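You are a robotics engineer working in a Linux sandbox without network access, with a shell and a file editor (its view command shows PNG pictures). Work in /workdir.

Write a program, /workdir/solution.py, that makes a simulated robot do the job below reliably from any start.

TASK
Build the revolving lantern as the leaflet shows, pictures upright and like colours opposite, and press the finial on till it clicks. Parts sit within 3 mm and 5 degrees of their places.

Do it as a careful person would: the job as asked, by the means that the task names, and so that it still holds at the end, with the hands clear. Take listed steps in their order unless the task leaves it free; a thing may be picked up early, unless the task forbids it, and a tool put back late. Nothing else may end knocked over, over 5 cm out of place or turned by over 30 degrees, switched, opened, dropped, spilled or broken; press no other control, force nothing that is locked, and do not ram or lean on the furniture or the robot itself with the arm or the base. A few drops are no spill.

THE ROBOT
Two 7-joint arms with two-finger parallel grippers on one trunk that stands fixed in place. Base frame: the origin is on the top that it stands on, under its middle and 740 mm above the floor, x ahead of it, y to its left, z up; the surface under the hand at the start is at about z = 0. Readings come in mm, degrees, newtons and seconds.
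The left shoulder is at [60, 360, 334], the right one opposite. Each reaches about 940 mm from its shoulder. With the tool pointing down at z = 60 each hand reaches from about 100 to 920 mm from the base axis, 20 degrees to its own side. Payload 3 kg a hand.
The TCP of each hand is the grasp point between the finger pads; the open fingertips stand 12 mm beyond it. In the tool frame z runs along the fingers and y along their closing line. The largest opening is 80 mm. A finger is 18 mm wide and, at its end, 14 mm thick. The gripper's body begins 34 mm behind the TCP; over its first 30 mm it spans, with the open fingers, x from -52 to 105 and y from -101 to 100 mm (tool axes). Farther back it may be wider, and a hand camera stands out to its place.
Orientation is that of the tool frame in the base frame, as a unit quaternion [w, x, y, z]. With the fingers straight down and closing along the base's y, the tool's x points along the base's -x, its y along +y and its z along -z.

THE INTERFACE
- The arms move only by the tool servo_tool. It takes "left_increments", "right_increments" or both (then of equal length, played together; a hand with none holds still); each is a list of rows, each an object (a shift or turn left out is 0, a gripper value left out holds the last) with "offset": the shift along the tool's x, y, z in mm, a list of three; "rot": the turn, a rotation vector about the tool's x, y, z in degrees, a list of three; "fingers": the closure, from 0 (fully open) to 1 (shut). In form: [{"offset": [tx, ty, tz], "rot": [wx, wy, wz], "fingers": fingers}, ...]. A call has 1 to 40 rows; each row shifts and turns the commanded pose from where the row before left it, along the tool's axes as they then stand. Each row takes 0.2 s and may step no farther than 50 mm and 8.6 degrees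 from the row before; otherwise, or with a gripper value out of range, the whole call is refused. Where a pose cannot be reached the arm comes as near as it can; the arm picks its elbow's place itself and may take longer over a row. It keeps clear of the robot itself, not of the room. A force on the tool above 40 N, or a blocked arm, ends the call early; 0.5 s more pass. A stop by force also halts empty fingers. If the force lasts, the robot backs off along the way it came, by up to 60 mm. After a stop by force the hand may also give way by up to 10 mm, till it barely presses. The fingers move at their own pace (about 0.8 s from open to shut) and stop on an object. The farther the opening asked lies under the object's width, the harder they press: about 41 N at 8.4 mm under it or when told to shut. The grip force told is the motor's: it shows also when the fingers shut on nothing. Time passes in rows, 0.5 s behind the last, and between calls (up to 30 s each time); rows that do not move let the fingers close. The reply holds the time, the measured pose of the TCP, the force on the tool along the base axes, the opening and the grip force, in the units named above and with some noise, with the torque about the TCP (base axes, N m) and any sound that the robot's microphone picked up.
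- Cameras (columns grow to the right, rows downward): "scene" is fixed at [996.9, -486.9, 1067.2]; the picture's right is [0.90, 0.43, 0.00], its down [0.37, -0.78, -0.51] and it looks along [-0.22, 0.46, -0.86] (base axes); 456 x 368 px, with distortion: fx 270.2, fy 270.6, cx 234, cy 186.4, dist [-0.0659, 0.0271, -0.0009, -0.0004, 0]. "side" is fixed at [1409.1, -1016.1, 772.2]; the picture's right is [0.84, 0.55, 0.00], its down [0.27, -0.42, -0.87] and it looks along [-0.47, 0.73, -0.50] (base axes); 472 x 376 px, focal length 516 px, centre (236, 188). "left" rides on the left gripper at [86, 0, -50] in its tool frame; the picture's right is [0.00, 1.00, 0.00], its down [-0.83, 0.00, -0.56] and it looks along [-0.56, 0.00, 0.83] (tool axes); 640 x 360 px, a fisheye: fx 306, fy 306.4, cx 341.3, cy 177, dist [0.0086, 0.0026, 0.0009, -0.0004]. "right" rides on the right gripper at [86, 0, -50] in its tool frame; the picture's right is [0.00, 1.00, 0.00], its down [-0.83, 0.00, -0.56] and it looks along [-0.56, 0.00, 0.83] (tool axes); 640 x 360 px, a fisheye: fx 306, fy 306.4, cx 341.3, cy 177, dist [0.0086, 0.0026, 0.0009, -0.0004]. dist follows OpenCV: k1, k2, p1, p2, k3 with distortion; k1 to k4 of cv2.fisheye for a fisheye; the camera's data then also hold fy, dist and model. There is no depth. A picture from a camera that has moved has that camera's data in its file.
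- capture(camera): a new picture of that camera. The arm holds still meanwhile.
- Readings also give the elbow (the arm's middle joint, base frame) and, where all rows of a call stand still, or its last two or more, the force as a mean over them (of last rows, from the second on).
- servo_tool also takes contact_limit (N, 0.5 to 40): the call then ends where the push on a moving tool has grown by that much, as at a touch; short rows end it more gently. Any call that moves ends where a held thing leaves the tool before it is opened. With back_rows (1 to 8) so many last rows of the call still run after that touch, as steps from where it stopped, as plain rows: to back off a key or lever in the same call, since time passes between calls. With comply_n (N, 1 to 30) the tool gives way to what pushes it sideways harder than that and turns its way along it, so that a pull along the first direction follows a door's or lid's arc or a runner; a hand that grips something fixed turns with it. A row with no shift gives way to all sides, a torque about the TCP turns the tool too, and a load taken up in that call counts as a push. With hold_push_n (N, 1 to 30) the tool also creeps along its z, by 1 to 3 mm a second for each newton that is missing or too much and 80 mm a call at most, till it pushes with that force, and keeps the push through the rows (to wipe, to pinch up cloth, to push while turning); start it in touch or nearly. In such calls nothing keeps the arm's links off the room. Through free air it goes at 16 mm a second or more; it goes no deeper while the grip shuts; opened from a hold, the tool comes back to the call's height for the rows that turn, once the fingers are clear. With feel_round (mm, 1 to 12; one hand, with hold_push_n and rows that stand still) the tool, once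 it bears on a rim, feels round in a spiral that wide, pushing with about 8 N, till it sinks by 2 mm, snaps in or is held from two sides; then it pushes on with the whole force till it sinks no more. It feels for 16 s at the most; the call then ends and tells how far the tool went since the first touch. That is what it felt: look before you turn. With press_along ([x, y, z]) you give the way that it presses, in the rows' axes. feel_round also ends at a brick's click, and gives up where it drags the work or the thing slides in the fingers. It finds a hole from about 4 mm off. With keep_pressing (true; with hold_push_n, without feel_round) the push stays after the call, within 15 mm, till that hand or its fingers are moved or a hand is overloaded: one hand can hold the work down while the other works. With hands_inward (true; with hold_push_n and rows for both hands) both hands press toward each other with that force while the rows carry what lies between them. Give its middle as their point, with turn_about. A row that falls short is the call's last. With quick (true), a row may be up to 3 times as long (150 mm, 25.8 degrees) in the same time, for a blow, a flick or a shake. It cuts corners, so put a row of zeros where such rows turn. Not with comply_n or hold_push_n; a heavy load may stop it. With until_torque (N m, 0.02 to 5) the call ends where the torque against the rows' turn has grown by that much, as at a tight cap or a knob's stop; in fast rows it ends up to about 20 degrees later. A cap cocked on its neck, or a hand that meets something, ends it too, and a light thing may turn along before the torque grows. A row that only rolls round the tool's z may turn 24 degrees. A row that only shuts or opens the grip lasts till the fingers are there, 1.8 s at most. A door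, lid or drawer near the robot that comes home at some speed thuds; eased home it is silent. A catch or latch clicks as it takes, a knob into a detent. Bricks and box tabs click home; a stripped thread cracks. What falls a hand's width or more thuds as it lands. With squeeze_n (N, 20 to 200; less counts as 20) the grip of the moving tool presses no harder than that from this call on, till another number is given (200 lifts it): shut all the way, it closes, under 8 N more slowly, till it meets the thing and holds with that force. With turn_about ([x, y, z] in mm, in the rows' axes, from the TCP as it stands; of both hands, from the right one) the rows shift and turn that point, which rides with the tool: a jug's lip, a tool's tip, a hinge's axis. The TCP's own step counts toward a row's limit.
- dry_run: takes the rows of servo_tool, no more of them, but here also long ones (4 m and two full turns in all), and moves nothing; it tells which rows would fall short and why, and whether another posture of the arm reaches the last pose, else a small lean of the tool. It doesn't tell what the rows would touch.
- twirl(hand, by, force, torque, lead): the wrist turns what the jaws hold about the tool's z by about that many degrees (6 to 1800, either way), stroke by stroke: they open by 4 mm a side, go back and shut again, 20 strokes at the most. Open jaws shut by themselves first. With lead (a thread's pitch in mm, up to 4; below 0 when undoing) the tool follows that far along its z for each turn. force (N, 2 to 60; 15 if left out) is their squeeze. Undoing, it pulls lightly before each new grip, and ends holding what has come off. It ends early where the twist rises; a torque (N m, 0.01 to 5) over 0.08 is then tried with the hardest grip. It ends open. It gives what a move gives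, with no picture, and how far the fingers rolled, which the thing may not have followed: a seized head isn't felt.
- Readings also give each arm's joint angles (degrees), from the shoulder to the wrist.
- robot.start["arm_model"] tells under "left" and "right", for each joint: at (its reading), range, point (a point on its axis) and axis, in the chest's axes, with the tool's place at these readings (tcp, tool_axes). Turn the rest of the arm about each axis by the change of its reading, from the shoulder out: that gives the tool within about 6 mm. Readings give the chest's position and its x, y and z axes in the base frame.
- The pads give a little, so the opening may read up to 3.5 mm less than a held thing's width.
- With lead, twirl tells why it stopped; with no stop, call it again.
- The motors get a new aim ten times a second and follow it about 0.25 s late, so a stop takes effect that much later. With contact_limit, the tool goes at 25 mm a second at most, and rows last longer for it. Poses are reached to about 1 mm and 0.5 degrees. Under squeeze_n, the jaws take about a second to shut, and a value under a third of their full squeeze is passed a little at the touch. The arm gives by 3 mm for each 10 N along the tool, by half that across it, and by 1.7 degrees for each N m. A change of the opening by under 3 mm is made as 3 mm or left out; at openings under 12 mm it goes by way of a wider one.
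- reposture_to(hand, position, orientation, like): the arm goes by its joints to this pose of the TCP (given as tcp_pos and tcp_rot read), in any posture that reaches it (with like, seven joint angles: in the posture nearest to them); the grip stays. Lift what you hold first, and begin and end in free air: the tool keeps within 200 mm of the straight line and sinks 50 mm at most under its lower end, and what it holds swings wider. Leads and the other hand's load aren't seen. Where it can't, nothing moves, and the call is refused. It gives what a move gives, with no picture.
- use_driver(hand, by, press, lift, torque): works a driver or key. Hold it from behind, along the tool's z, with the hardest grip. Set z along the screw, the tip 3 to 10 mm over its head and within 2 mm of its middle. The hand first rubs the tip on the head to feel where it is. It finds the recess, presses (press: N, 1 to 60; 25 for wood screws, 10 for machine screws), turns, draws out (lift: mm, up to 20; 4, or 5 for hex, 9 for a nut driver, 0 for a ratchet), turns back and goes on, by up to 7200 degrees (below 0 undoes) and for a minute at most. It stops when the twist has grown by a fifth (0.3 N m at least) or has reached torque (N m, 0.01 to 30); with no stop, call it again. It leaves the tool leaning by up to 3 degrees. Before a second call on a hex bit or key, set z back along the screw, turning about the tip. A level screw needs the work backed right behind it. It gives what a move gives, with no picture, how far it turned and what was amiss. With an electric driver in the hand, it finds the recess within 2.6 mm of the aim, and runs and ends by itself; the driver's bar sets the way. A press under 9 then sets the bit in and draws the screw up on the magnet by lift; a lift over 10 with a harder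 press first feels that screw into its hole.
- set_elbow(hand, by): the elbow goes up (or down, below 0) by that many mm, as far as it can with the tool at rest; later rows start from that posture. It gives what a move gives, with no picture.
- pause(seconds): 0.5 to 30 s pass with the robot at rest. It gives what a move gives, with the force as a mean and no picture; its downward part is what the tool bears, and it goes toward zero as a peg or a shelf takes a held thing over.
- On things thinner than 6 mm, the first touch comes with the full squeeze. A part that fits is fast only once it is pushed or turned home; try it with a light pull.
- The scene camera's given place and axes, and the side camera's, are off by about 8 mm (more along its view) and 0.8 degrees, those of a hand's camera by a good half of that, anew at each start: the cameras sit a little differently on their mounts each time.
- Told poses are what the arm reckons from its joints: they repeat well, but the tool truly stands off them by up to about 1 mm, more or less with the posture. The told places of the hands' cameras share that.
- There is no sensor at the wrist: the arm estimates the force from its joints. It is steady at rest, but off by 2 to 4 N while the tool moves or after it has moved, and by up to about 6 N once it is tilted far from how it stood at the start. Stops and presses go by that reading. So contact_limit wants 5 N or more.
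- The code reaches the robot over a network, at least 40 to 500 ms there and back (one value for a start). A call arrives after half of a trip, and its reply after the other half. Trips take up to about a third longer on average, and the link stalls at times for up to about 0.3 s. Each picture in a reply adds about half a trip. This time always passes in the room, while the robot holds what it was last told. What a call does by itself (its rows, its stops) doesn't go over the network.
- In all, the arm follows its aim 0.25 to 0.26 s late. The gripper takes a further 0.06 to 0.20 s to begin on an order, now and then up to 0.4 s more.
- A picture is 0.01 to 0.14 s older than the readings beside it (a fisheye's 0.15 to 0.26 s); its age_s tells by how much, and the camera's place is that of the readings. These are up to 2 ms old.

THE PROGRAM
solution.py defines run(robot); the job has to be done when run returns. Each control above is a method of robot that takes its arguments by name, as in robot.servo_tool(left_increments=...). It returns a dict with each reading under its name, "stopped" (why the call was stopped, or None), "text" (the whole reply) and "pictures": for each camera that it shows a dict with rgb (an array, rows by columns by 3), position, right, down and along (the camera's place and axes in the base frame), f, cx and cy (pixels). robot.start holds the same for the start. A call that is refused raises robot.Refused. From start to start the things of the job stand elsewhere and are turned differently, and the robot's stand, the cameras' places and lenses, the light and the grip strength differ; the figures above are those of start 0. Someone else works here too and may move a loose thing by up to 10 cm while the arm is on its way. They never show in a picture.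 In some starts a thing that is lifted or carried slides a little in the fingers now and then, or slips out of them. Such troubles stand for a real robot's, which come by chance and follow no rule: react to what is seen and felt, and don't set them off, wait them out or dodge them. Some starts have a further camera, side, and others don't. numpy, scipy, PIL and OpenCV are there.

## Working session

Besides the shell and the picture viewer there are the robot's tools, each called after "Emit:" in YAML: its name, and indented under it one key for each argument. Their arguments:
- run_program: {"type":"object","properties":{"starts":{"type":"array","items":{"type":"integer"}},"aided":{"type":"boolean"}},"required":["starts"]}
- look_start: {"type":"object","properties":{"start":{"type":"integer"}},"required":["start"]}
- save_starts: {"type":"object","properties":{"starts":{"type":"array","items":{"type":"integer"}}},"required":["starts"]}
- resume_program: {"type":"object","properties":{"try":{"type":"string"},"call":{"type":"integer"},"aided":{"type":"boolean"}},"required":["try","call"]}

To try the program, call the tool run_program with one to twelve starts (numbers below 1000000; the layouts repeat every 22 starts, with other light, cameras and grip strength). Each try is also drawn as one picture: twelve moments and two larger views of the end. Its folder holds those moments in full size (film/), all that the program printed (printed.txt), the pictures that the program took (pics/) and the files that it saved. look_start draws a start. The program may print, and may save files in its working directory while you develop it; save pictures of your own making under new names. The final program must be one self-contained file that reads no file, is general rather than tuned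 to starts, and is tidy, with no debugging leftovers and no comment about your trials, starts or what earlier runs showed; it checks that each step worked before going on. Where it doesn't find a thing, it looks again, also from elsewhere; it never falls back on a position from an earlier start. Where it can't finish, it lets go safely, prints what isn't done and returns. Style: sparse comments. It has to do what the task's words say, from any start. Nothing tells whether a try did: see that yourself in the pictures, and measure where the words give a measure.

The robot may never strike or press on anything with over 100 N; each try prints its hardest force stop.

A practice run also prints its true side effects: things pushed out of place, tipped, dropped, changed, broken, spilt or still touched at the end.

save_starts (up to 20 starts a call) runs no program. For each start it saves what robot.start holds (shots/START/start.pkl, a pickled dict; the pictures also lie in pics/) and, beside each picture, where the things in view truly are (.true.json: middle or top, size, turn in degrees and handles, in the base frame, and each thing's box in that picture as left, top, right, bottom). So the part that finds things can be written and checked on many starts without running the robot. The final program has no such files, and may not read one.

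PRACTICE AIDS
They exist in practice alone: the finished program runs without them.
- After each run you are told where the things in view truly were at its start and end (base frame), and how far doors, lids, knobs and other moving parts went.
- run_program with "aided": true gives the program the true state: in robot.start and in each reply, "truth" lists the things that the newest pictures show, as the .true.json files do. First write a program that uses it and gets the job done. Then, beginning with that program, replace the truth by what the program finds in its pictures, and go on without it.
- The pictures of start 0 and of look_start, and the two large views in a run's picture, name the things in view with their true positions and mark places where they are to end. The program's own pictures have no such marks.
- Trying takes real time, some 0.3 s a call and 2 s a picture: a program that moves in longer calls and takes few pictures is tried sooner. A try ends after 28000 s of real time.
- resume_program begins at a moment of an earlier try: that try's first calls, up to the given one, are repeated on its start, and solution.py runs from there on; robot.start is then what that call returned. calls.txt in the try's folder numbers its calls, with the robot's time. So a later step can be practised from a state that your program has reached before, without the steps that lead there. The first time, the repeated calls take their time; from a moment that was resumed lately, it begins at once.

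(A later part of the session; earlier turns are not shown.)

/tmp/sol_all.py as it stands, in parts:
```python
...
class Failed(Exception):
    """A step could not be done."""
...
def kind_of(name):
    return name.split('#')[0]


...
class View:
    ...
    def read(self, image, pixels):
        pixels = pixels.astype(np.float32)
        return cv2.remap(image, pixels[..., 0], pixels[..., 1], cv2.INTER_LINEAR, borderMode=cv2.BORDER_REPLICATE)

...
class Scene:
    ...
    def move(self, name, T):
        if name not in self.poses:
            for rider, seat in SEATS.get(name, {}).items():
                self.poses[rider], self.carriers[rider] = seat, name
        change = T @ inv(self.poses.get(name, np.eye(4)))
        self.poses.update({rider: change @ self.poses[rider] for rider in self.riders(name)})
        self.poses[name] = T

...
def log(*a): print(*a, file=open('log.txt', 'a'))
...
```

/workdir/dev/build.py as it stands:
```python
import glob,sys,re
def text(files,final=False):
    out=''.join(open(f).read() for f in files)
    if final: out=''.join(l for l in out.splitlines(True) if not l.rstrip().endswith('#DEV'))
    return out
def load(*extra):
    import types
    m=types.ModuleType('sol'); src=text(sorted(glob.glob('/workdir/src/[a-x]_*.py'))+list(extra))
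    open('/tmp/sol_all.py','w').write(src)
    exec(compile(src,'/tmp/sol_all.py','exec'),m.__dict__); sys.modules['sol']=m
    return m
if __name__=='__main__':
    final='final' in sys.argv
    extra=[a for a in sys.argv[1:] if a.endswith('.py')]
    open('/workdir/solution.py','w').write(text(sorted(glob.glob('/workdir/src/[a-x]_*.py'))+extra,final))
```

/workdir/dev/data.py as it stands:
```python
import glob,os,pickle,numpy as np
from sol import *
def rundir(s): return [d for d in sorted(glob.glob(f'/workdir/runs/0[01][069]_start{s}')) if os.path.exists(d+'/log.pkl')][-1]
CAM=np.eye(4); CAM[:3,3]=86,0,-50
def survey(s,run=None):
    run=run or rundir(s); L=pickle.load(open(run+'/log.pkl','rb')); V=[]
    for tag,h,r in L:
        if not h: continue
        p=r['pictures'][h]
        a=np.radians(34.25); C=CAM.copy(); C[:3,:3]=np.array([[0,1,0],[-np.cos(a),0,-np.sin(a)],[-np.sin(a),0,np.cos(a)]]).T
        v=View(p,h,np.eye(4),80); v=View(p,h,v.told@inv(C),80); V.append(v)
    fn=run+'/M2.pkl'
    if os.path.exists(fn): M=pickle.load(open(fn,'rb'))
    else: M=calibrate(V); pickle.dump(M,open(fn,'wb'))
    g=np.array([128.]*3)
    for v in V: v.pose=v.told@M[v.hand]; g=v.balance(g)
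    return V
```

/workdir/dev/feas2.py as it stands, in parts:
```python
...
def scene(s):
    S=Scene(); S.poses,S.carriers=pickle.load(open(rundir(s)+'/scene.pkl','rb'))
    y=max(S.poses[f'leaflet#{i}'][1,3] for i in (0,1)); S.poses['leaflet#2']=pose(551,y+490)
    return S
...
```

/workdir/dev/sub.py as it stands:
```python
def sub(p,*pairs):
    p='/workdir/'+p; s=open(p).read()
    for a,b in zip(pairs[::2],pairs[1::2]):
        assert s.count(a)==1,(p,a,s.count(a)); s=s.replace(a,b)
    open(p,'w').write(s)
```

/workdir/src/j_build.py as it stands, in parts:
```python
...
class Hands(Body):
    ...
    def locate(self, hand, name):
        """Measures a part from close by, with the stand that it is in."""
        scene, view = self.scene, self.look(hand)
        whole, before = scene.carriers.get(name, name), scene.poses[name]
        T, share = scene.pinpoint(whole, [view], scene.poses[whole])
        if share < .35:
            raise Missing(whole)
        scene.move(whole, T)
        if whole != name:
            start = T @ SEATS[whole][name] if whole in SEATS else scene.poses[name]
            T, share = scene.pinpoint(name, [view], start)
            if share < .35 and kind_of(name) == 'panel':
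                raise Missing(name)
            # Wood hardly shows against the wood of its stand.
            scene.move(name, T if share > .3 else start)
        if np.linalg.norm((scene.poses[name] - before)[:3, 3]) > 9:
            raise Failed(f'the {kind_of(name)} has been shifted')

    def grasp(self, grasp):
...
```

```bash
cd /workdir; for s in 45 36; do grep -A140 "^DRAG base" runs/047_start$s/log.txt | grep -E "^TRUTH|^DRAG|servo l .*(10|8)\}" | head -9 | cut -c1-130; done; grep -h TRUTH runs/047*/log.txt | grep -o -E "[0-3]:[+-][0-9]+" | cut -c4- | sort -n | uniq -c; python - <<'E'
import re
L=open('/workdir/runs/047_start42/log.txt').read().split('\n'); f=0
for l in L:
    if l.startswith('JOB panel#0'): f+=1
    if l.startswith('JOB panel#2'): break
    if f==2 or f==1:
        if l.startswith(('TRUTH','   SHORT','JOB')) or 'limit\': 7' in l: print(l[:130])
E
```

```text
DRAG base post#1 left [-34.  22.   0.] 0.243 0.005 0.99
  [327 445.8] servo l {'contact_limit': 8} p[719.9  49.9 116.7] F[0.  0.5 1.2] M[-0.23  0.06 -0.17] g29.9  
  [329 449.9] servo l {'contact_limit': 10} p[686.9  71.9 116.8] F[ 0.3 -0.4  0.6] M[-0.14 -0.08 -0.15] g16.0  
TRUTH base [725.0, 7.0] 76.0 0:+0/0 1:+0/0 2:+0/0 3:+0/0
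  [339 460.8] servo l {'contact_limit': 8} p[687.9  71.3 117.1] F[1.2 1.2 0.9] M[-0.31  0.04 -0.25] g29.9  
  [341 462.9] servo l {'contact_limit': 10} p[687.9  71.3 117.1] F[0.9 1.3 1.4] M[-0.3   0.04 -0.22] g16.0  
TRUTH base [725.0, 6.0] 76.0 0:+0/0 1:+0/0 2:+0/0 3:+0/0
  [354 480.4] servo l {'contact_limit': 8} p[851.4 419.5 109.9] F[-0.1  0.1  0.1] M[-0.21  0.12 -0.13] g15.0  
TRUTH base [725.0, 6.0] 76.0 0:+0/0 1:+0/0 2:-2/0 3:+0/0
DRAG base post#2 left [-35.  19.   0.] 0.292 0.006 0.98
  [449 776.2] servo l {'contact_limit': 8} p[687.3 -15.9 115.9] F[-1.   1.4  2.4] M[ 0.04  0.18 -0.03] g29.9  
  [451 780.6] servo l {'contact_limit': 10} p[653.4   3.5 116.1] F[ 0.1 -0.9  1.5] M[0.16 0.14 0.13] g16.0  
TRUTH base [697.0, -56.0] -10.0 0:+0/0 1:-4/0 2:+0/0 3:+0/0
  [461 793.8] servo l {'contact_limit': 8} p[654.4   5.4 116.6] F[-1.3 -1.4  1.8] M[ 0.06 -0.01  0.18] g29.9  
  [463 796.0] servo l {'contact_limit': 10} p[654.4   5.4 116.8] F[-1.2 -1.5  1.7] M[0.06 0.03 0.15] g16.0  
TRUTH base [698.0, -56.0] -10.0 0:+0/0 1:+0/0 2:+0/0 3:+0/0
  [475 813.3] servo l {'contact_limit': 8} p[749.9 333.3 110. ] F[-2.   0.3  1.3] M[0.13 0.01 0.3 ] g15.0  
TRUTH base [697.0, -56.0] -10.0 0:+0/0 1:+0/0 2:+0/0 3:-3/0
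    149 0
     53 1
     13 2
      9 3
     11 4
JOB panel#0 left 1 0.67 tilt 10
JOB panel#0 left 1 0.47 tilt -5
  [468 667.7] servo l {'contact_limit': 7} p[685.3  17.8 122.8] F[ 0.9 -0.8  1.1] M[-0.01  0.15  0.24] g3.9  
  [469 668.7] servo l {'contact_limit': 7} p[685.2  17.4 119.1] F[-0.9 -2.   4.8] M[-0.01  0.15  0.31] g3.9  
TRUTH base [737.0, 15.0] 89.0 0:+3/0 1:-4/0 2:+0/0 3:+0/5
   SHORT panel#0 -0.41776121945088107 [0.44 1.01]
TRUTH base [737.0, 15.0] 89.0 0:+3/0 1:-4/0 2:+0/0 3:+0/0
```

```bash
cd /workdir/dev; python - <<'E'
from sub import sub
sub('src/j_build.py',"""        scene.move(whole, T)
        if whole != name:""","""        scene.move(whole, T)
        if np.linalg.norm((scene.poses[name] - before)[:3, 3]) > 9:
            raise Failed(f'the {kind_of(name)} has been shifted')
        if whole != name:""","""            scene.move(name, T if share > .3 else start)
        if np.linalg.norm((scene.poses[name] - before)[:3, 3]) > 9:
            raise Failed(f'the {kind_of(name)} has been shifted')
""","""            scene.move(name, T if share > .3 else start)
""")
E
sed -n 1130,1160p ../runs/047_start42/log.txt | grep -E "fit" | sort -k7 -n -r | sed -E 's/ +/ /g' | awk '!s[$3$4]++ || c++<2' | cut -c1-130; sleep 540
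```

```text
 fit 566 panel stand v[99] share 0.86 d[-0.83 -3.39 -0. 0. 0. -0.32] at [802.64 430.23 -0. ] yaw 100.2 lean 0.0
 fit 564 panel stand v[99] share 0.85 d[-0.11 -7.43 -0. 0. 0. 5.65] at [802.64 430.17 -0. ] yaw 100.2 lean 0.0
 fit 565 panel stand v[99] share 0.84 d[-1.66 -7.29 -0. -0. 0. -6.35] at [802.68 430.17 -0. ] yaw 100.2 lean 0.0
 fit 582 panel v[99] share 0.06 d[-0.08 0.06 0. -0.81 -0. 0.04] at [853.28 439.29 8.01] yaw 100.3 lean 4.2
```

```bash
sleep 60; pgrep -f mock.py; cat /tmp/a.txt /tmp/b.txt | sort -n -s | sed -E 's/ w[.0-9]+//g; s/ \[m25[^]]*\]//g; s/<DRAG ([a-z]+)[^>]*>/<D\1>/g; s/<STROKE ([0-9.]+)[^>]*>/<S\1>/g; s/ (po|pa|sp|dr|li|fr|ro)[lr]-?[0-9]+:[.0-9]+/ \1/g; s/\([^)]*\)//' | cut -c1-300
```

```text
0 ok  64s <RAKE finial 0.05> <S0.15> F.93/.95 li F.93/.95 sp F.93/.95 dr F.93/.95 po po po po F.94/.96 <Dpanel> <Dbase> F.92/.94 pa pa pa pa F.93/.95 fr F.94/.96 ro <cr[180.> fir65:.8
1 ok  74s F.96/.92 li F.96/.93 sp F.98/.96 dr F.97/.95 <Dpost> po po po po F.99/.98 <Dbase> F.99/.0 <cr[180.> <cl[180.> <Dbase> F.99/.99 pa pa pa pa F.94/.94 fr F.95/.95 ro fir65:.79
2 ok  48s F.92/.37 <cr[180.> li F.97/.95 sp F.98/.93 dr F.96/.95 <Dpost> po po po po F.94/.89 pa pa pa pa F.97/.94 fr F.86/.86 ro <cr[180.> <cl[180.> fir65:.7
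3 ok  44s F.81/.55 <cl[> li F.99/.94 sp F.99/.93 dr F.92/.9 <Dpost> po po po po F.95/.94 <Dpanel> pa pa pa pa F.95/.95 fr F.94/.94 ro <cr[0.> <cl[0.> fir65:.69
4 ok  46s F.95/.79 li F.98/.8 sp F.97/.79 dr F.97/.81 po po po po F.97/.82 <Dpanel> <Dbase> F.94/.71 pa pa pa pa F.9/.71 fr F.81/.72 ro <cr[165.> <cl[165.> fir65:.61
5 ok  37s <RAKE finial 0.11> <S0.14> F.6/.0 <cr[150.> <cl[30.> li F.94/.94 sp F.98/.98 dr F.94/.94 po po po po F.92/.92 pa pa pa pa F.93/.93 fr F.97/.97 ro fir65:.81
6 ok  43s F.74/.0 <cl[165.> li F.86/.0 <cr[150.> <cl[165.> sp F.89/.92 dr F.96/.92 <Dpost> po po po po F.87/.87 pa pa pa pa F.83/.82 fr F.86/.86 ro fil70:.39
7 ok  53s F.7/.45 <cr[15.> <cl[0.> <RAKE light 0.04> <S0.12> li F.97/.97 sp F.98/.98 dr F.98/.98 <Dpost> po po po po F.98/.98 <Dpanel> pa pa pa pa F.98/.98 fr F.98/.98 ro fir65:.75
8 ok  80s F.78/.01 <cr[210.> <cl[210.> li F.93/.92 sp F.97/.96 dr F.96/.95 <Dpost> po po po po F.95/.95 <Dpanel> pa pa pa pa F.97/.95 fr F.95/.94 ro fil65:.74
9 ok  59s <RAKE finial 0.12> <S0.23> F.94/.94 <RAKE light 0.10> <S0.16> li F.94/.94 sp F.97/.97 dr F.94/.94 <Dpost> po [m12/3] po po po F.93/.93 <Dpanel> pa pa pa pa F.92/.92 fr F.9/.9 ro <cr[-15.> fir70:.41
10 ok  57s <RAKE finial 0.17> <S0.22> F.73/.75 li F.72/.74 sp F.74/.76 dr F.72/.74 <Dpost> po po po po F.72/.74 <Dpanel> pa pa pa pa F.72/.74 fr F.74/.76 ro <cr[150.> fir70:.44
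11 ok  61s F.85/.66 <RAKE light 0.21> <S0.28> li F.85/.66 sp F.85/.67 dr F.85/.67 po [m12/4] po po po F.83/.7 <Dpanel> pa pa pa pa F.83/.68 fr F.69/.69 ro <cr[-30.> <cl[90.> [m4/3] fir65:.84
12 ok  58s F.0/.34 li F.0/.33 sp F.0/.34 dr F.0/.34 <Dpost> po po po po F.36/.36 <Dpanel> pa pa pa pa F.35/.35 fr F.34/.34 ro <cl[180.> fil65:.48
13 ok  51s F.94/.94 li F.92/.96 sp F.95/.96 dr F.93/.95 <Dpost> po po po po F.93/.95 <Dpanel> pa pa pa pa F.94/.94 fr F.95/.95 ro fir70:.51
14 ok  61s F.61/.0 <cr[15.> <RAKE light 0.04> <S0.08> li F.96/.96 sp F.97/.96 dr F.97/.97 <Dpost> po [m12/4] po po po F.98/.98 <Dpanel> <Dbase> F.97/.55 <cr[180.> <cl[> <Dbase> F.0/.94 pa pa pa pa F.92/.87 fr F.85/.85 ro <cr[0.> <cl[0.> fir65:.82
15 ok  46s F.73/.44 <cr[-15.> <cl[270.> li F.98/.98 sp F.98/.98 dr F.98/.98 <Dpost> po [m12/3] po po po F.93/.91 pa pa pa pa F.95/.95 fr F.97/.97 ro fir65:.76
16 ok  33s F.89/.89 li F.88/.88 sp F.89/.89 dr F.88/.88 <Dpost> po po po po F.89/.89 <Dpanel> pa pa pa pa F.9/.9 fr F.92/.92 ro fir70:.4
17 ok  37s F.78/.0 <cr[180.> <cl[165.> li F.95/.79 sp F.96/.8 dr [m12/3] F.97/.8 po po po po F.9/.8 <Dpanel> pa pa pa pa F.91/.8 fr F.81/.81 ro <cr[180.> <cl[180.> fir65:.78
18 ok  35s F.0/.3 <RAKE light 0.21> <S0.29> li F.0/.3 sp F.0/.31 dr F.0/.3 <Dpost> po po po po F.32/.32 <Dpanel> pa pa pa pa F.29/.29 fr F.3/.3 ro <cl[165.> fil65:.71
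19 ok  45s <RAKE finial 0.01> <S0.02> F.31/.31 <RAKE light 0.04> <S0.06> li F.32/.32 sp F.3/.3 dr F.31/.31 <Dpost> po po po po F.31/.31 <Dpanel> pa pa pa pa F.31/.31 fr F.31/.31 ro <cr[150.> fil65:.82
20 ok  43s <RAKE finial 0.00> F.0/.0 <RAKE light 0.09> <S0.15> li <RAKE finial 0.00> F.0/.0 sp <RAKE finial 0.00> F.0/.0 dr <RAKE finial 0.03> <S0.04> F.41/.0 <cl[150.> po po po po F.97/.97 <Dpanel> pa pa pa pa F.98/.97 fr F.97/.97 ro <cr[0.> <cl[180.> fir65:.83
21 ok  39s <RAKE finial 0.00> F.0/.0 li <RAKE finial 0.06> <S0.07> F.56/.0 <cl[30.> sp F.95/.94 <RAKE drum 0.23> <S0.38> dr F.98/.98 <Dpost> po [m12/3] po po po F.98/.98 <Dpanel> pa pa pa pa F.97/.97 fr F.89/.97 ro fir65:.78
```

```bash
cd /workdir; ls src dev runs | head -150; wc -l src/*.py
```

```text
dev:
build.py
cp.py
data.py
det.py
det2.py
det3.py
det4.py
dims.py
draw.py
e1.py
e10.py
e11.py
e12.py
e13.py
e14.py
e15.py
e16.py
e2.py
e3.py
e4.py
e5.py
e6.py
e7.py
e8.py
e9.py
est.py
ev.sh
exp.py
feas.py
feas2.py
feas3.py
feas4.py
feas5.py
fv.py
hooks.py
kin.py
lg.sh
lib0.py
load.py
m1.py
m2.py
m3.py
m4.py
m5.py
m6.py
m7.py
meas.py
mk.sh
mock.py
montage.py
par.sh
plan1.py
res.py
show.py
st.py
sub.py
t1.py
t10.py
t11.py
t12.py
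t13.py
t14.py
t15.py
t16.py
t17.py
t18.py
t2.py
t3.py
t4.py
t40.py
t41.py
t42.py
t43.py
t44.py
t45.py
t5.py
t6.py
t7.py
t8.py
t9.py
tab.py
tab2.py
top.py
vis.py
world0.py
x1.py
x2.py
x3.py
x4.py
x5.py
x6.py

runs:
002_start1
004_start0
005_start0
006_start0
006_start19
007_start16
008_start0
009_start1
009_start10
009_start2
009_start3
009_start4
009_start5
009_start6
009_start7
009_start8
009_start9
010_start11
010_start12
010_start13
010_start14
010_start15
010_start16
010_start17
010_start18
010_start20
010_start21
011_start12
012_start5
013_start5
014_start5
015_start5
016_start0
016_start1
016_start5
017_start0
018_start0
018_start1
018_start13
018_start5
019_start0
019_start1
019_start13
019_start2
019_start3
019_start4
019_start5
019_start6
020_start28
020_start29
020_start30
020_start31
020_start32
020_start33
020_start34
020_start37
   91 src/a_geom.py
  167 src/b_arm.py
   67 src/c_parts.py
  116 src/d_view.py
   96 src/e_find.py
  146 src/f_fit.py
   81 src/f_mounts.py
   93 src/g_scene.py
  105 src/h_plan.py
  170 src/i_body.py
  332 src/j_build.py
  411 src/k_builder.py
   13 src/l_run.py
 1888 total
```

```bash
cd /workdir; cat src/k_builder.py
```

```text
# ---------------------------------------------------------------- choosing what to do

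Reach = namedtuple('Reach', 'scores grips starts')
Plan = namedtuple('Plan', 'score grasp seat start hope')
GOOD = .1
STAND_PLAY = 41.


def merit(plans):
    return np.prod([plan.score + .01 * plan.hope for plan in plans])


def outlook(kind):
    """Upright grips on the middle are best; a camera that leans over the fingers sees less of what they hold."""
    lean, aside = HANDLING[kind].grips[:, 0, 2:].T
    sight = np.exp(-(lean / np.where(lean > 0, .6, 1.1))**2 - (aside / 50)**2)
    return .3 + .7 * sight / sight.max()


def slides(balls, shift, others, room):
    """Whether balls can be moved by shift while they keep that much room, or as much as they have now."""
    path = balls + np.linspace(0, 1, int(np.linalg.norm(shift) / 8) + 2)[:, None, None] * np.r_[shift, 0]
    gaps = clearances(others, path, 20).min(1)
    return gaps.min() > min(room, gaps[0] - .5)


class Planner(Hands):
    def __init__(self, robot):
        super().__init__(robot)
        self.homes, self.yellow = {}, set()
        self.unlucky = []

    def parts(self, kind):
        return sorted(name for name in self.scene.poses if kind_of(name) == kind)

    def waiting(self, kind):
        return [name for name in self.parts(kind) if self.scene.carriers.get(name) != 'base']

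    def finished(self, shift=0.):
        """The scene as it will be when only the finial is left, with the base shifted by so much."""
        scene = self.scene.copy()
        scene.move('base', moved(scene.poses['base'], shift))
        for kind, h in list(HANDLING.items())[:-1]:
            scene.poses.update(zip(self.parts(kind), level(scene.poses[h.support]) @ np.array(h.seats)))
        return scene

    def reach(self, hand, kind, poses, ways, solids, grips=None):
        """For a part at each pose and each grip: the score, the grip turned as is best, and the joints to start in."""
        h = HANDLING[kind]
        turned = turns(h.turns) @ h.grips[:, None] if grips is None else grips[:, None]
        tools = np.asarray(poses)[:, None, None] @ turned
        shape = tools.shape[:3]
        ways = [np.broadcast_to(np.reshape(way, (-1, 1, 1, 3)), shape + (3,)).reshape(-1, 3) for way in ways]
        scores, starts = rate(self.arms[hand], tools.reshape(-1, 4, 4), ways, h.opening, solids, self.joints(hand))
        for side, q in self.unlucky:
            scores *= 1 - .7 * (side == hand) * np.exp(-dot(starts - q, starts - q) / .3)
        at = (*np.indices(shape[:2]), scores.reshape(shape).argmax(2))
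        return Reach(scores.reshape(shape)[at], turned[at[1:]], starts.reshape(shape + (7,))[at])

    def seatings(self, kind, scene):
        h = HANDLING[kind]
        seats = level(scene.poses[h.support]) @ np.array(h.seats)
        return [self.reach(hand, kind, seats, [(h.entry + 30) * UP], self.obstacles(scene=scene)) for hand in HANDS]

    def plans(self, name, poses, scene, seatings, but=()):
        """The best plan for a part from each of the poses to each of its seats."""
        kind = kind_of(name)
        picks = [self.reach(hand, kind, poses, [HOVER * UP], self.obstacles([name, *but], scene)) for hand in HANDS]
        scores = np.stack([pick.scores[:, None] * place.scores for pick, place in zip(picks, seatings)], 2)
        scores *= outlook(kind)

        def best(i, seat):
            a, k = np.unravel_index(scores[i, seat].argmax(), scores.shape[2:])
            grasp = Grasp(HANDS[a], name, picks[a].grips[i, k], picks[a].starts[i, k])
            # It counts for a little if one end at least is within reach of a hand.
            hope = (max(r.scores[i].max() for r in picks) + .1) * (max(r.scores[seat].max() for r in seatings) + .1)
            return Plan(scores[i, seat, a, k], grasp, seat, seatings[a].starts[seat, k], hope)

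        return [[best(i, seat) for seat in range(scores.shape[1])] for i in range(len(poses))]

    def prospects(self, name, poses, scene):
        plans = self.plans(name, poses, scene, self.seatings(kind_of(name), scene))
        return np.array([row[0].score for row in plans])

    def assign(self, kind, scene, seatings, but=()):
        """Shares the free seats out among the waiting parts of a kind, with like colours opposite."""
        h, names = HANDLING[kind], self.waiting(kind)
        seats = (scene.poses[h.support] @ np.array(h.seats))[:, :3, 3]
        taken = {name: np.linalg.norm(seats - scene.poses[name][:3, 3], axis=1).argmin()
                 for name in self.parts(kind) if name not in names}
        table = [self.plans(name, [scene.poses[name]], scene, seatings, but)[0] for name in names]
        orders = itertools.permutations(set(range(len(seats))) - set(taken.values()))
        if kind == 'panel':
            orders = [order for order in orders if len({(seat + (name in self.yellow)) % 2 for name, seat in
                                                        [*taken.items(), *zip(names, order)]}) == 1]
        return max(([row[seat] for row, seat in zip(table, order)] for order in orders), key=merit)

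    def most_urgent(self, kind, plans):
        """The hardest of the good plans goes first, unless it gets easier once other parts are out of its way."""
        if max(plan.score for plan in plans) < GOOD:
            return max(plans, key=lambda plan: plan.score)
        alone = self.assign(kind, self.scene, self.seatings(kind, self.scene), self.waiting(kind))
        return min([(a.score**3 / plan.score**2, plan) for a, plan in zip(alone, plans) if plan.score >= GOOD],
                   key=lambda option: option[0])[1]

    def shifts(self, whole, kind):
        """What it would do for the parts of a kind to slide a stand or the base this way or that."""
        scene, movers = self.scene, [whole] + self.scene.riders(whole)
        T, seatings = scene.poses[whole], self.seatings(kind, scene)
        empty = [stand for stand in SEATS if not scene.riders(stand)]
        balls = cover([s for name in movers for s in solids_of(name, scene.poses[name])])
        # A panel would slide along its slot.
        steps = grid([0], range(-80, 81, 8), [0]) if whole == 'panel stand' else grid(*[range(-72, 73, 18)] * 2, [0])
        for shift in steps @ T[:3, :3].T:
            if (np.linalg.norm((T - self.homes[whole])[:2, 3] + shift[:2]) < STAND_PLAY
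                    and slides(balls, shift, scene.solids(movers + empty) + self.clutter, 4)):
                trial = scene.copy()
                trial.move(whole, moved(T, shift))
                plans = self.assign(kind, trial, self.seatings(kind, trial) if whole == 'base' else seatings)
                bump = 1 if slides(balls, shift, scene.solids(movers), 4) else .2
                yield merit(plans) * bump * np.exp(-np.linalg.norm(shift) / 100), whole, shift

    def handle(self, names, shift):
        """The best grasp on one of the parts by which to drag what they stand in, with its score."""
        scene, kind, best = self.scene, kind_of(names[0]), (0, None)
        h, whole = HANDLING[kind], scene.carriers[names[0]]
        movers = [whole] + scene.riders(whole)
        middle = np.mean([scene.poses[name][:3, 3] for name in movers], 0)
        for hand, name, counter in itertools.product(HANDS, names, (1, 0) if kind == 'post' else (0,)):
            at, ways = [scene.poses[name]], [HOVER * UP, shift, shift + HOVER * UP]
            # A post is best turned as far as its hole allows, against the way that the whole would swing.
            swing = np.clip(np.cross(at[0][:3, 3] - middle, unit(shift))[2], -12, 12) * (kind == 'post')
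            every = (pose(yaw=-swing * counter) @ turns(h.turns)[:, None] @ h.grips).reshape(-1, 4, 4)
            free = self.reach(hand, kind, at, ways[:1], self.obstacles([name]), every)
            pull = self.reach(hand, kind, at, ways, self.obstacles(movers), every)
            scores = np.minimum(free.scores, pull.scores)[0] * np.tile(outlook(kind), h.turns)
            scores /= 1 + (swing * (1 - counter) / 8)**2
            k = scores.argmax()
            if scores[k] > best[0]:
                best = scores[k], Grasp(hand, name, every[k], pull.starts[0, k])
        return best

    def holds_on_finial(self, poses, scene):
        """For each hand, the ways to take the lying finial from any side; held by its ends it may squirt out."""
        across = .15 + .85 * np.cos(np.radians(LYING_SIDES[:, 0]))**2
        found = [self.reach(hand, 'finial', poses, [HOVER * UP], self.obstacles(['finial'], scene), LYING_GRIPS)
                 for hand in HANDS]
        return [(reach, reach.scores * across) for reach in found]

    def finial_in_reach(self, poses, scene):
        return np.max([scores.max(1) for _, scores in self.holds_on_finial(poses, scene)], 0)

    def strokes(self, name, worth):
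        """Pushes that take a part to a better place: what each is worth, where the post starts, and its way."""
        T, others, found = self.scene.poses[name], self.scene.solids([name]) + self.clutter, []
        balls = cover(solids_of(name, T))
        middle = balls[0, :3] if name == 'finial' else T[:3, 3]
        for heading in range(0, 360, 15):
            along = pose(yaw=heading)[:3, 0]
            back = ((middle - balls[:, :3]) @ along + balls[:, 3]).max() + 13
            start = pose(*(middle - back * along)[:2], 2.5, heading)
            post = cover(solids_of('post', start))
            for length in (20, 35, 55, 80, 110):
                shift, way = length * along, (length + 5) * along
                if not (middle[0] + shift[0] < max(middle[0], 880) and clearances(others, post).min() > 4
                        and slides(balls, shift, others, 8) and slides(post, way, others, 4)):
                    break
                found.append((moved(T, shift), np.exp(-length / 100), start, way))
        if not found:
            raise Failed(f'the {name} is hemmed in')
        ends, shortness, starts, ways = (np.array(x) for x in zip(*found))
        values = worth(ends)
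        return values * (values > GOOD) * shortness, starts, ways

    def sweeps(self, hand, strokes):
        values, starts, ways = strokes
        reach = self.reach(hand, 'post', starts, [HOVER * UP, ways, ways + HOVER * UP], self.obstacles())
        return reach._replace(scores=reach.scores * values[:, None])


# ---------------------------------------------------------------- building

class Builder(Planner):
    def pull(self, grasp, shift):
        hand, whole = grasp.hand, self.scene.carriers[grasp.name]
        self.grasp(grasp)
        before = self.tool(hand)
        self.nudge(hand, shift, 20, contact_limit=10)
        self.scene.move(whole, moved(self.scene.poses[whole], (self.tool(hand) - before)[:3, 3] * [1, 1, 0]))
        self.fingers(hand, HANDLING[kind_of(grasp.name)].opening)
        self.nudge(hand, HOVER * UP, 60)
        self.locate(hand, grasp.name)

    def drag(self, kind, plans):
        """Slides a stand or the base a little, by a part in it, so that more parts of the kind can be built in."""
        options = [option for whole in (kind + ' stand', 'base') for option in self.shifts(whole, kind)]
        for value, whole, shift in sorted(options, key=lambda option: -option[0]):
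            if value < 2 * merit(plans):
                break
            names = [name for name in self.scene.riders(whole) if kind_of(name) == ('post' if whole == 'base' else kind)]
            score, grasp = self.handle(names, shift) if names else (0, None)
            if score > GOOD:
                log('DRAG', whole, grasp.name, grasp.hand, shift.round(), round(value, 3), round(merit(plans), 3), round(score, 2))  #DEV
                if whole == 'base' and self.bring_out_finial(shift):
                    return True
                self.pull(grasp, shift)
                if whole == 'base':
                    # A second grip sets the post square again.
                    self.pull(self.handle([grasp.name], 0 * UP)[1] or grasp, 0 * UP)
                return True
        return False

    def rake(self, name, worth):
        """Pushes a low part that the hands cannot get at, with a post, to a place of more worth."""
        posts = [post for post in self.parts('post') if len(self.waiting('panel')) == 4]
        strokes, options = self.strokes(name, worth), [(0, None, None)]
        for hand in HANDS:
            sweeps = self.sweeps(hand, strokes).scores.max(0)
            for post in posts:
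                pick = self.reach(hand, 'post', [self.scene.poses[post]], [HOVER * UP], self.obstacles([post]))
                scores = sweeps * pick.scores[0] * outlook('post')
                k = scores.argmax()
                options.append((scores[k], k, Grasp(hand, post, pick.grips[0, k], pick.starts[0, k])))
        score, k, grasp = max(options, key=lambda option: option[0])
        log('RAKE', name, score, grasp and grasp[:2], k)  #DEV
        if score < .01:
            return False
        hand = grasp.hand
        self.pick(grasp)
        for _ in range(4):
            sweeps = self.sweeps(hand, strokes)
            i = sweeps.scores[:, k].argmax()
            if not sweeps.scores[i, k]:
                break
            start = strokes[1][i] @ sweeps.grips[i, k]
            log('STROKE', strokes[0][i], sweeps.scores[i, k], strokes[1][i][:3, 3], strokes[2][i])  #DEV
            self.approach(hand, sweeps.starts[i, k])
            self.glide(hand, start, 25, contact_limit=6)
            self.nudge(hand, strokes[2][i], 15, contact_limit=8)
            self.nudge(hand, -3 * unit(strokes[2][i]), 15)
            self.nudge(hand, HOVER * UP, 60)
            self.scene.move(name, moved(self.scene.poses[name], strokes[2][i] - 5 * unit(strokes[2][i])))
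            self.seek(name, hand)
            if worth([self.scene.poses[name]])[0] > GOOD:
                break
            strokes = self.strokes(name, worth)
        self.put_back(hand)
        return True

    def regrip(self, hand):
        """Takes the spindle deeper, down to the palm, while the other hand holds it by its collar."""
        other, load, arm = OTHER[hand], self.loads[hand], self.arms[hand]
        tilt = np.degrees(np.arcsin(load.in_hand[0, 2]))
        self.fingers(other, 36)
        self.travel(hand, self.posture(hand, MEETING, -90, tilt, 0))
        self.travel(other, self.posture(other, MEETING - 140 * UP, 90, 95, 180))
        self.measure_load(hand, [self.look(hand, past_load=False)])
        T = self.held(hand) @ pose(yaw=-yaw_of(self.held(hand)) - 90 * arm.side)
        self.glide(other, T @ tool_pose((0, 0, 17), 0, 95, 180), 25, contact_limit=8)
        self.fingers(other, 0)
        log('NOTE helper', self.gap(other), self.force(other), self.force(hand))  #DEV
        if 11 < self.gap(other) < 17:
            self.fingers(hand, 20)
            self.glide(hand, T @ tool_pose((0, 0, 56), 0), 25, contact_limit=8)
            self.nudge(hand, -18 * T[:3, 2], 5, contact_limit=5)
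            self.fingers(hand, 0)
            log('NOTE deep', (inv(T) @ self.tool(hand))[:3, 3], self.force(other), self.force(hand))  #DEV
            self.loads[hand] = load._replace(in_hand=inv(self.tool(hand)) @ T)
        self.fingers(other, 36)
        self.nudge(other, -80 * UP, 60)
        self.park(other)
        seat, grip = level(self.scene.poses['light']) @ HANDLING['spindle'].seats[0], inv(self.loads[hand].in_hand)
        reach = self.reach(hand, 'spindle', [seat], [42 * UP], self.obstacles(), turns(ROUND) @ grip)
        log('NOTE onward', reach.scores.max().round(2))  #DEV
        if not reach.scores.any():
            raise Failed('the light is out of reach')
        return reach.starts[0, reach.scores.argmax()]

    def carry_finial(self, finished):
        """Lays the finial down where and how it can be taken for the last step."""
        T = self.scene.poses['finial']
        taken = self.scene.solids(['finial']) + self.clutter + solids_of('frame', self.homes['frame'])
        spots = grid(range(550, 851, 30), range(-450, 451, 30), [10], [0])
        spots = spots[clearances(taken, spots) > 48]
        poses = np.array([pose(x, y) @ turn @ FINIAL_REST for x, y, _, _ in spots for turn in turns(ROUND)])
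        values = self.prospects('finial', poses, finished).reshape(len(spots), ROUND)
        values = np.prod([np.roll(values, k, 1) for k in (-1, 0, 1)], 0).ravel()**(1 / 3)
        # Failing that, it goes where the other hand can take it over.
        shared = [self.reach(hand, 'finial', poses, [HOVER * UP], self.obstacles(['finial'], finished),
                             np.array([lying_grip(0, 0), lying_grip(180, 0)])).scores.max(1) for hand in HANDS]
        values = np.maximum(values, .3 * np.min(shared, 0) + .002)
        options = [(0, None, None, None)]
        for hand, (pick, scores) in zip(HANDS, self.holds_on_finial([T], self.scene)):
            ks = np.argsort(-scores[0])[:min(16, (scores > 0).sum())]
            if len(ks):
                put = self.reach(hand, 'finial', poses, [HOVER * UP], self.obstacles(['finial']), LYING_GRIPS[ks])
                total = values[:, None] * put.scores * scores[0, ks]**2
                i, j = np.unravel_index(total.argmax(), total.shape)
                grasp = Grasp(hand, 'finial', LYING_GRIPS[ks[j]], pick.starts[0, ks[j]])
                options.append((total[i, j], grasp, poses[i], put.starts[i, j]))
                log('   carry option', hand, LYING_SIDES[ks[j]], scores[0, ks[j]], put.scores[i, j], values[i], poses[i][:2, 3], yaw_of(poses[i] @ inv(FINIAL_REST)))  #DEV
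        score, grasp, spot, start = max(options, key=lambda option: option[0])
        if not score:
            return False
        self.pick(grasp)
        self.travel(grasp.hand, start)
        self.set_down(grasp.hand, spot)
        self.find_finial(grasp.hand)
        return True

    def find_finial(self, hand):
        """The finial may roll or turn as it is let go."""
        view, (x, y) = self.look(hand), self.scene.poses['finial'][:2, 3]
        maps = Maps([view], self.scene.solids(['finial']), (x - 70, x + 70), (y - 70, y + 70))
        if self.scene.find('finial', [view], maps) <= FOUND:
            raise Missing('finial')

    def bring_out_finial(self, shift=0.):
        """Fetches the finial early if it would be hard to get at once the lantern stands."""
        def now_and_later():
            return [self.finial_in_reach([self.scene.poses['finial']], scene)[0]
                    for scene in (self.scene, self.finished(shift))]

        if max(now_and_later()) < 2.5 * GOOD:
            self.rake('finial', lambda poses: self.finial_in_reach(poses, self.scene) / 2.5)
        now, later = now_and_later()
        log('FINIAL', round(now, 2), round(later, 2))  #DEV
        return later < min(.6, .75 * now) and self.carry_finial(self.finished(shift))

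    def make_room(self, kind, plans):
        if kind in ('post', 'panel'):
            return self.drag(kind, plans)
        if kind == 'finial':
            return self.carry_finial(self.scene)
        return kind in LOOSE and self.rake(kind, lambda poses: self.prospects(kind, poses, self.scene))

    def add(self, kind):
        """Builds in one part of that kind, after making room if need be."""
        for tries_left in (4, 3, 2, 1, 0):
            self.scene.straighten()
            plans = self.assign(kind, self.scene, self.seatings(kind, self.scene))
            log('PLANS', [(p.grasp.name, p.grasp.hand[0], p.seat, round(float(p.score), 2)) for p in plans])  #DEV
            if min(p.score for p in plans) > (GOOD if kind == 'light' else 2.5 * GOOD) or not tries_left or not self.make_room(kind, plans):
                break
        plan = self.most_urgent(kind, plans)
        hand, h = plan.grasp.hand, HANDLING[kind]
        if not plan.score:
            raise Failed(f'the {kind} is out of reach')
        log('JOB', plan.grasp.name, hand, plan.seat, round(plan.score, 2), 'tilt', round(np.degrees(np.arcsin(-inv(plan.grasp.grip)[0, 2]))))  #DEV
        self.pick(plan.grasp)
        self.travel(hand, self.regrip(hand) if kind == 'spindle' else plan.start)
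        self.insert(hand, h.support, h.seats[plan.seat])

    def recover(self, trouble):
        """Frees the hands, and looks for what went missing."""
        low = min(HANDS, key=lambda hand: self.tool(hand)[2, 3])
        if not self.loads[low]:
            self.fingers(low, min(self.gap(low) + 12, 80))
        self.nudge(low, np.clip(260 - self.tool(low)[2, 3], 0, 50) * UP, 40)
        if isinstance(trouble, Missing):
            self.seek(trouble.name, low)
            self.homes[trouble.name] = self.scene.poses[trouble.name]
        for hand in HANDS:
            if self.loads[hand]:
                self.put_back(hand)

    def persist(self, action, *arguments):
        trouble, self.unlucky = None, []
        for _ in range(6):
            try:
                if trouble:
                    self.recover(trouble)
                if action == self.add and not self.waiting(*arguments):
                    return
                return action(*arguments)
            except Lost:
                raise
            except Failed as failure:
                log('TROUBLE', failure)  #DEV
                trouble = failure
                self.unlucky += self.aims.items()
        raise trouble

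    def begin(self):
        views = self.get_bearings()
        self.homes = dict(self.scene.poses)
        self.yellow = set(sorted(self.parts('panel'), key=lambda panel: self.scene.yellowness(panel, views))[2:])

    def build(self):
        for kind in HANDLING:
            if kind != 'finial' and self.waiting(kind):
                self.persist(self.bring_out_finial)
            while self.waiting(kind):
                self.persist(self.add, kind)
                checkpoint(self, f'{kind}{len(self.waiting(kind))}')  #DEV

    def withdraw(self):
        """Sets down what the hands still hold, and takes them out of the way."""
        for hand in HANDS:
            for action in (self.put_back, self.lower, self.park):
                try:
                    if self.loads[hand] or action == self.park:
                        action(hand)
                except Failed as failure:
                    print(failure)

    def lower(self, hand):
        self.nudge(hand, -self.tool(hand)[2, 3] * UP, 25, contact_limit=6)
        self.release(hand, self.held(hand))
```

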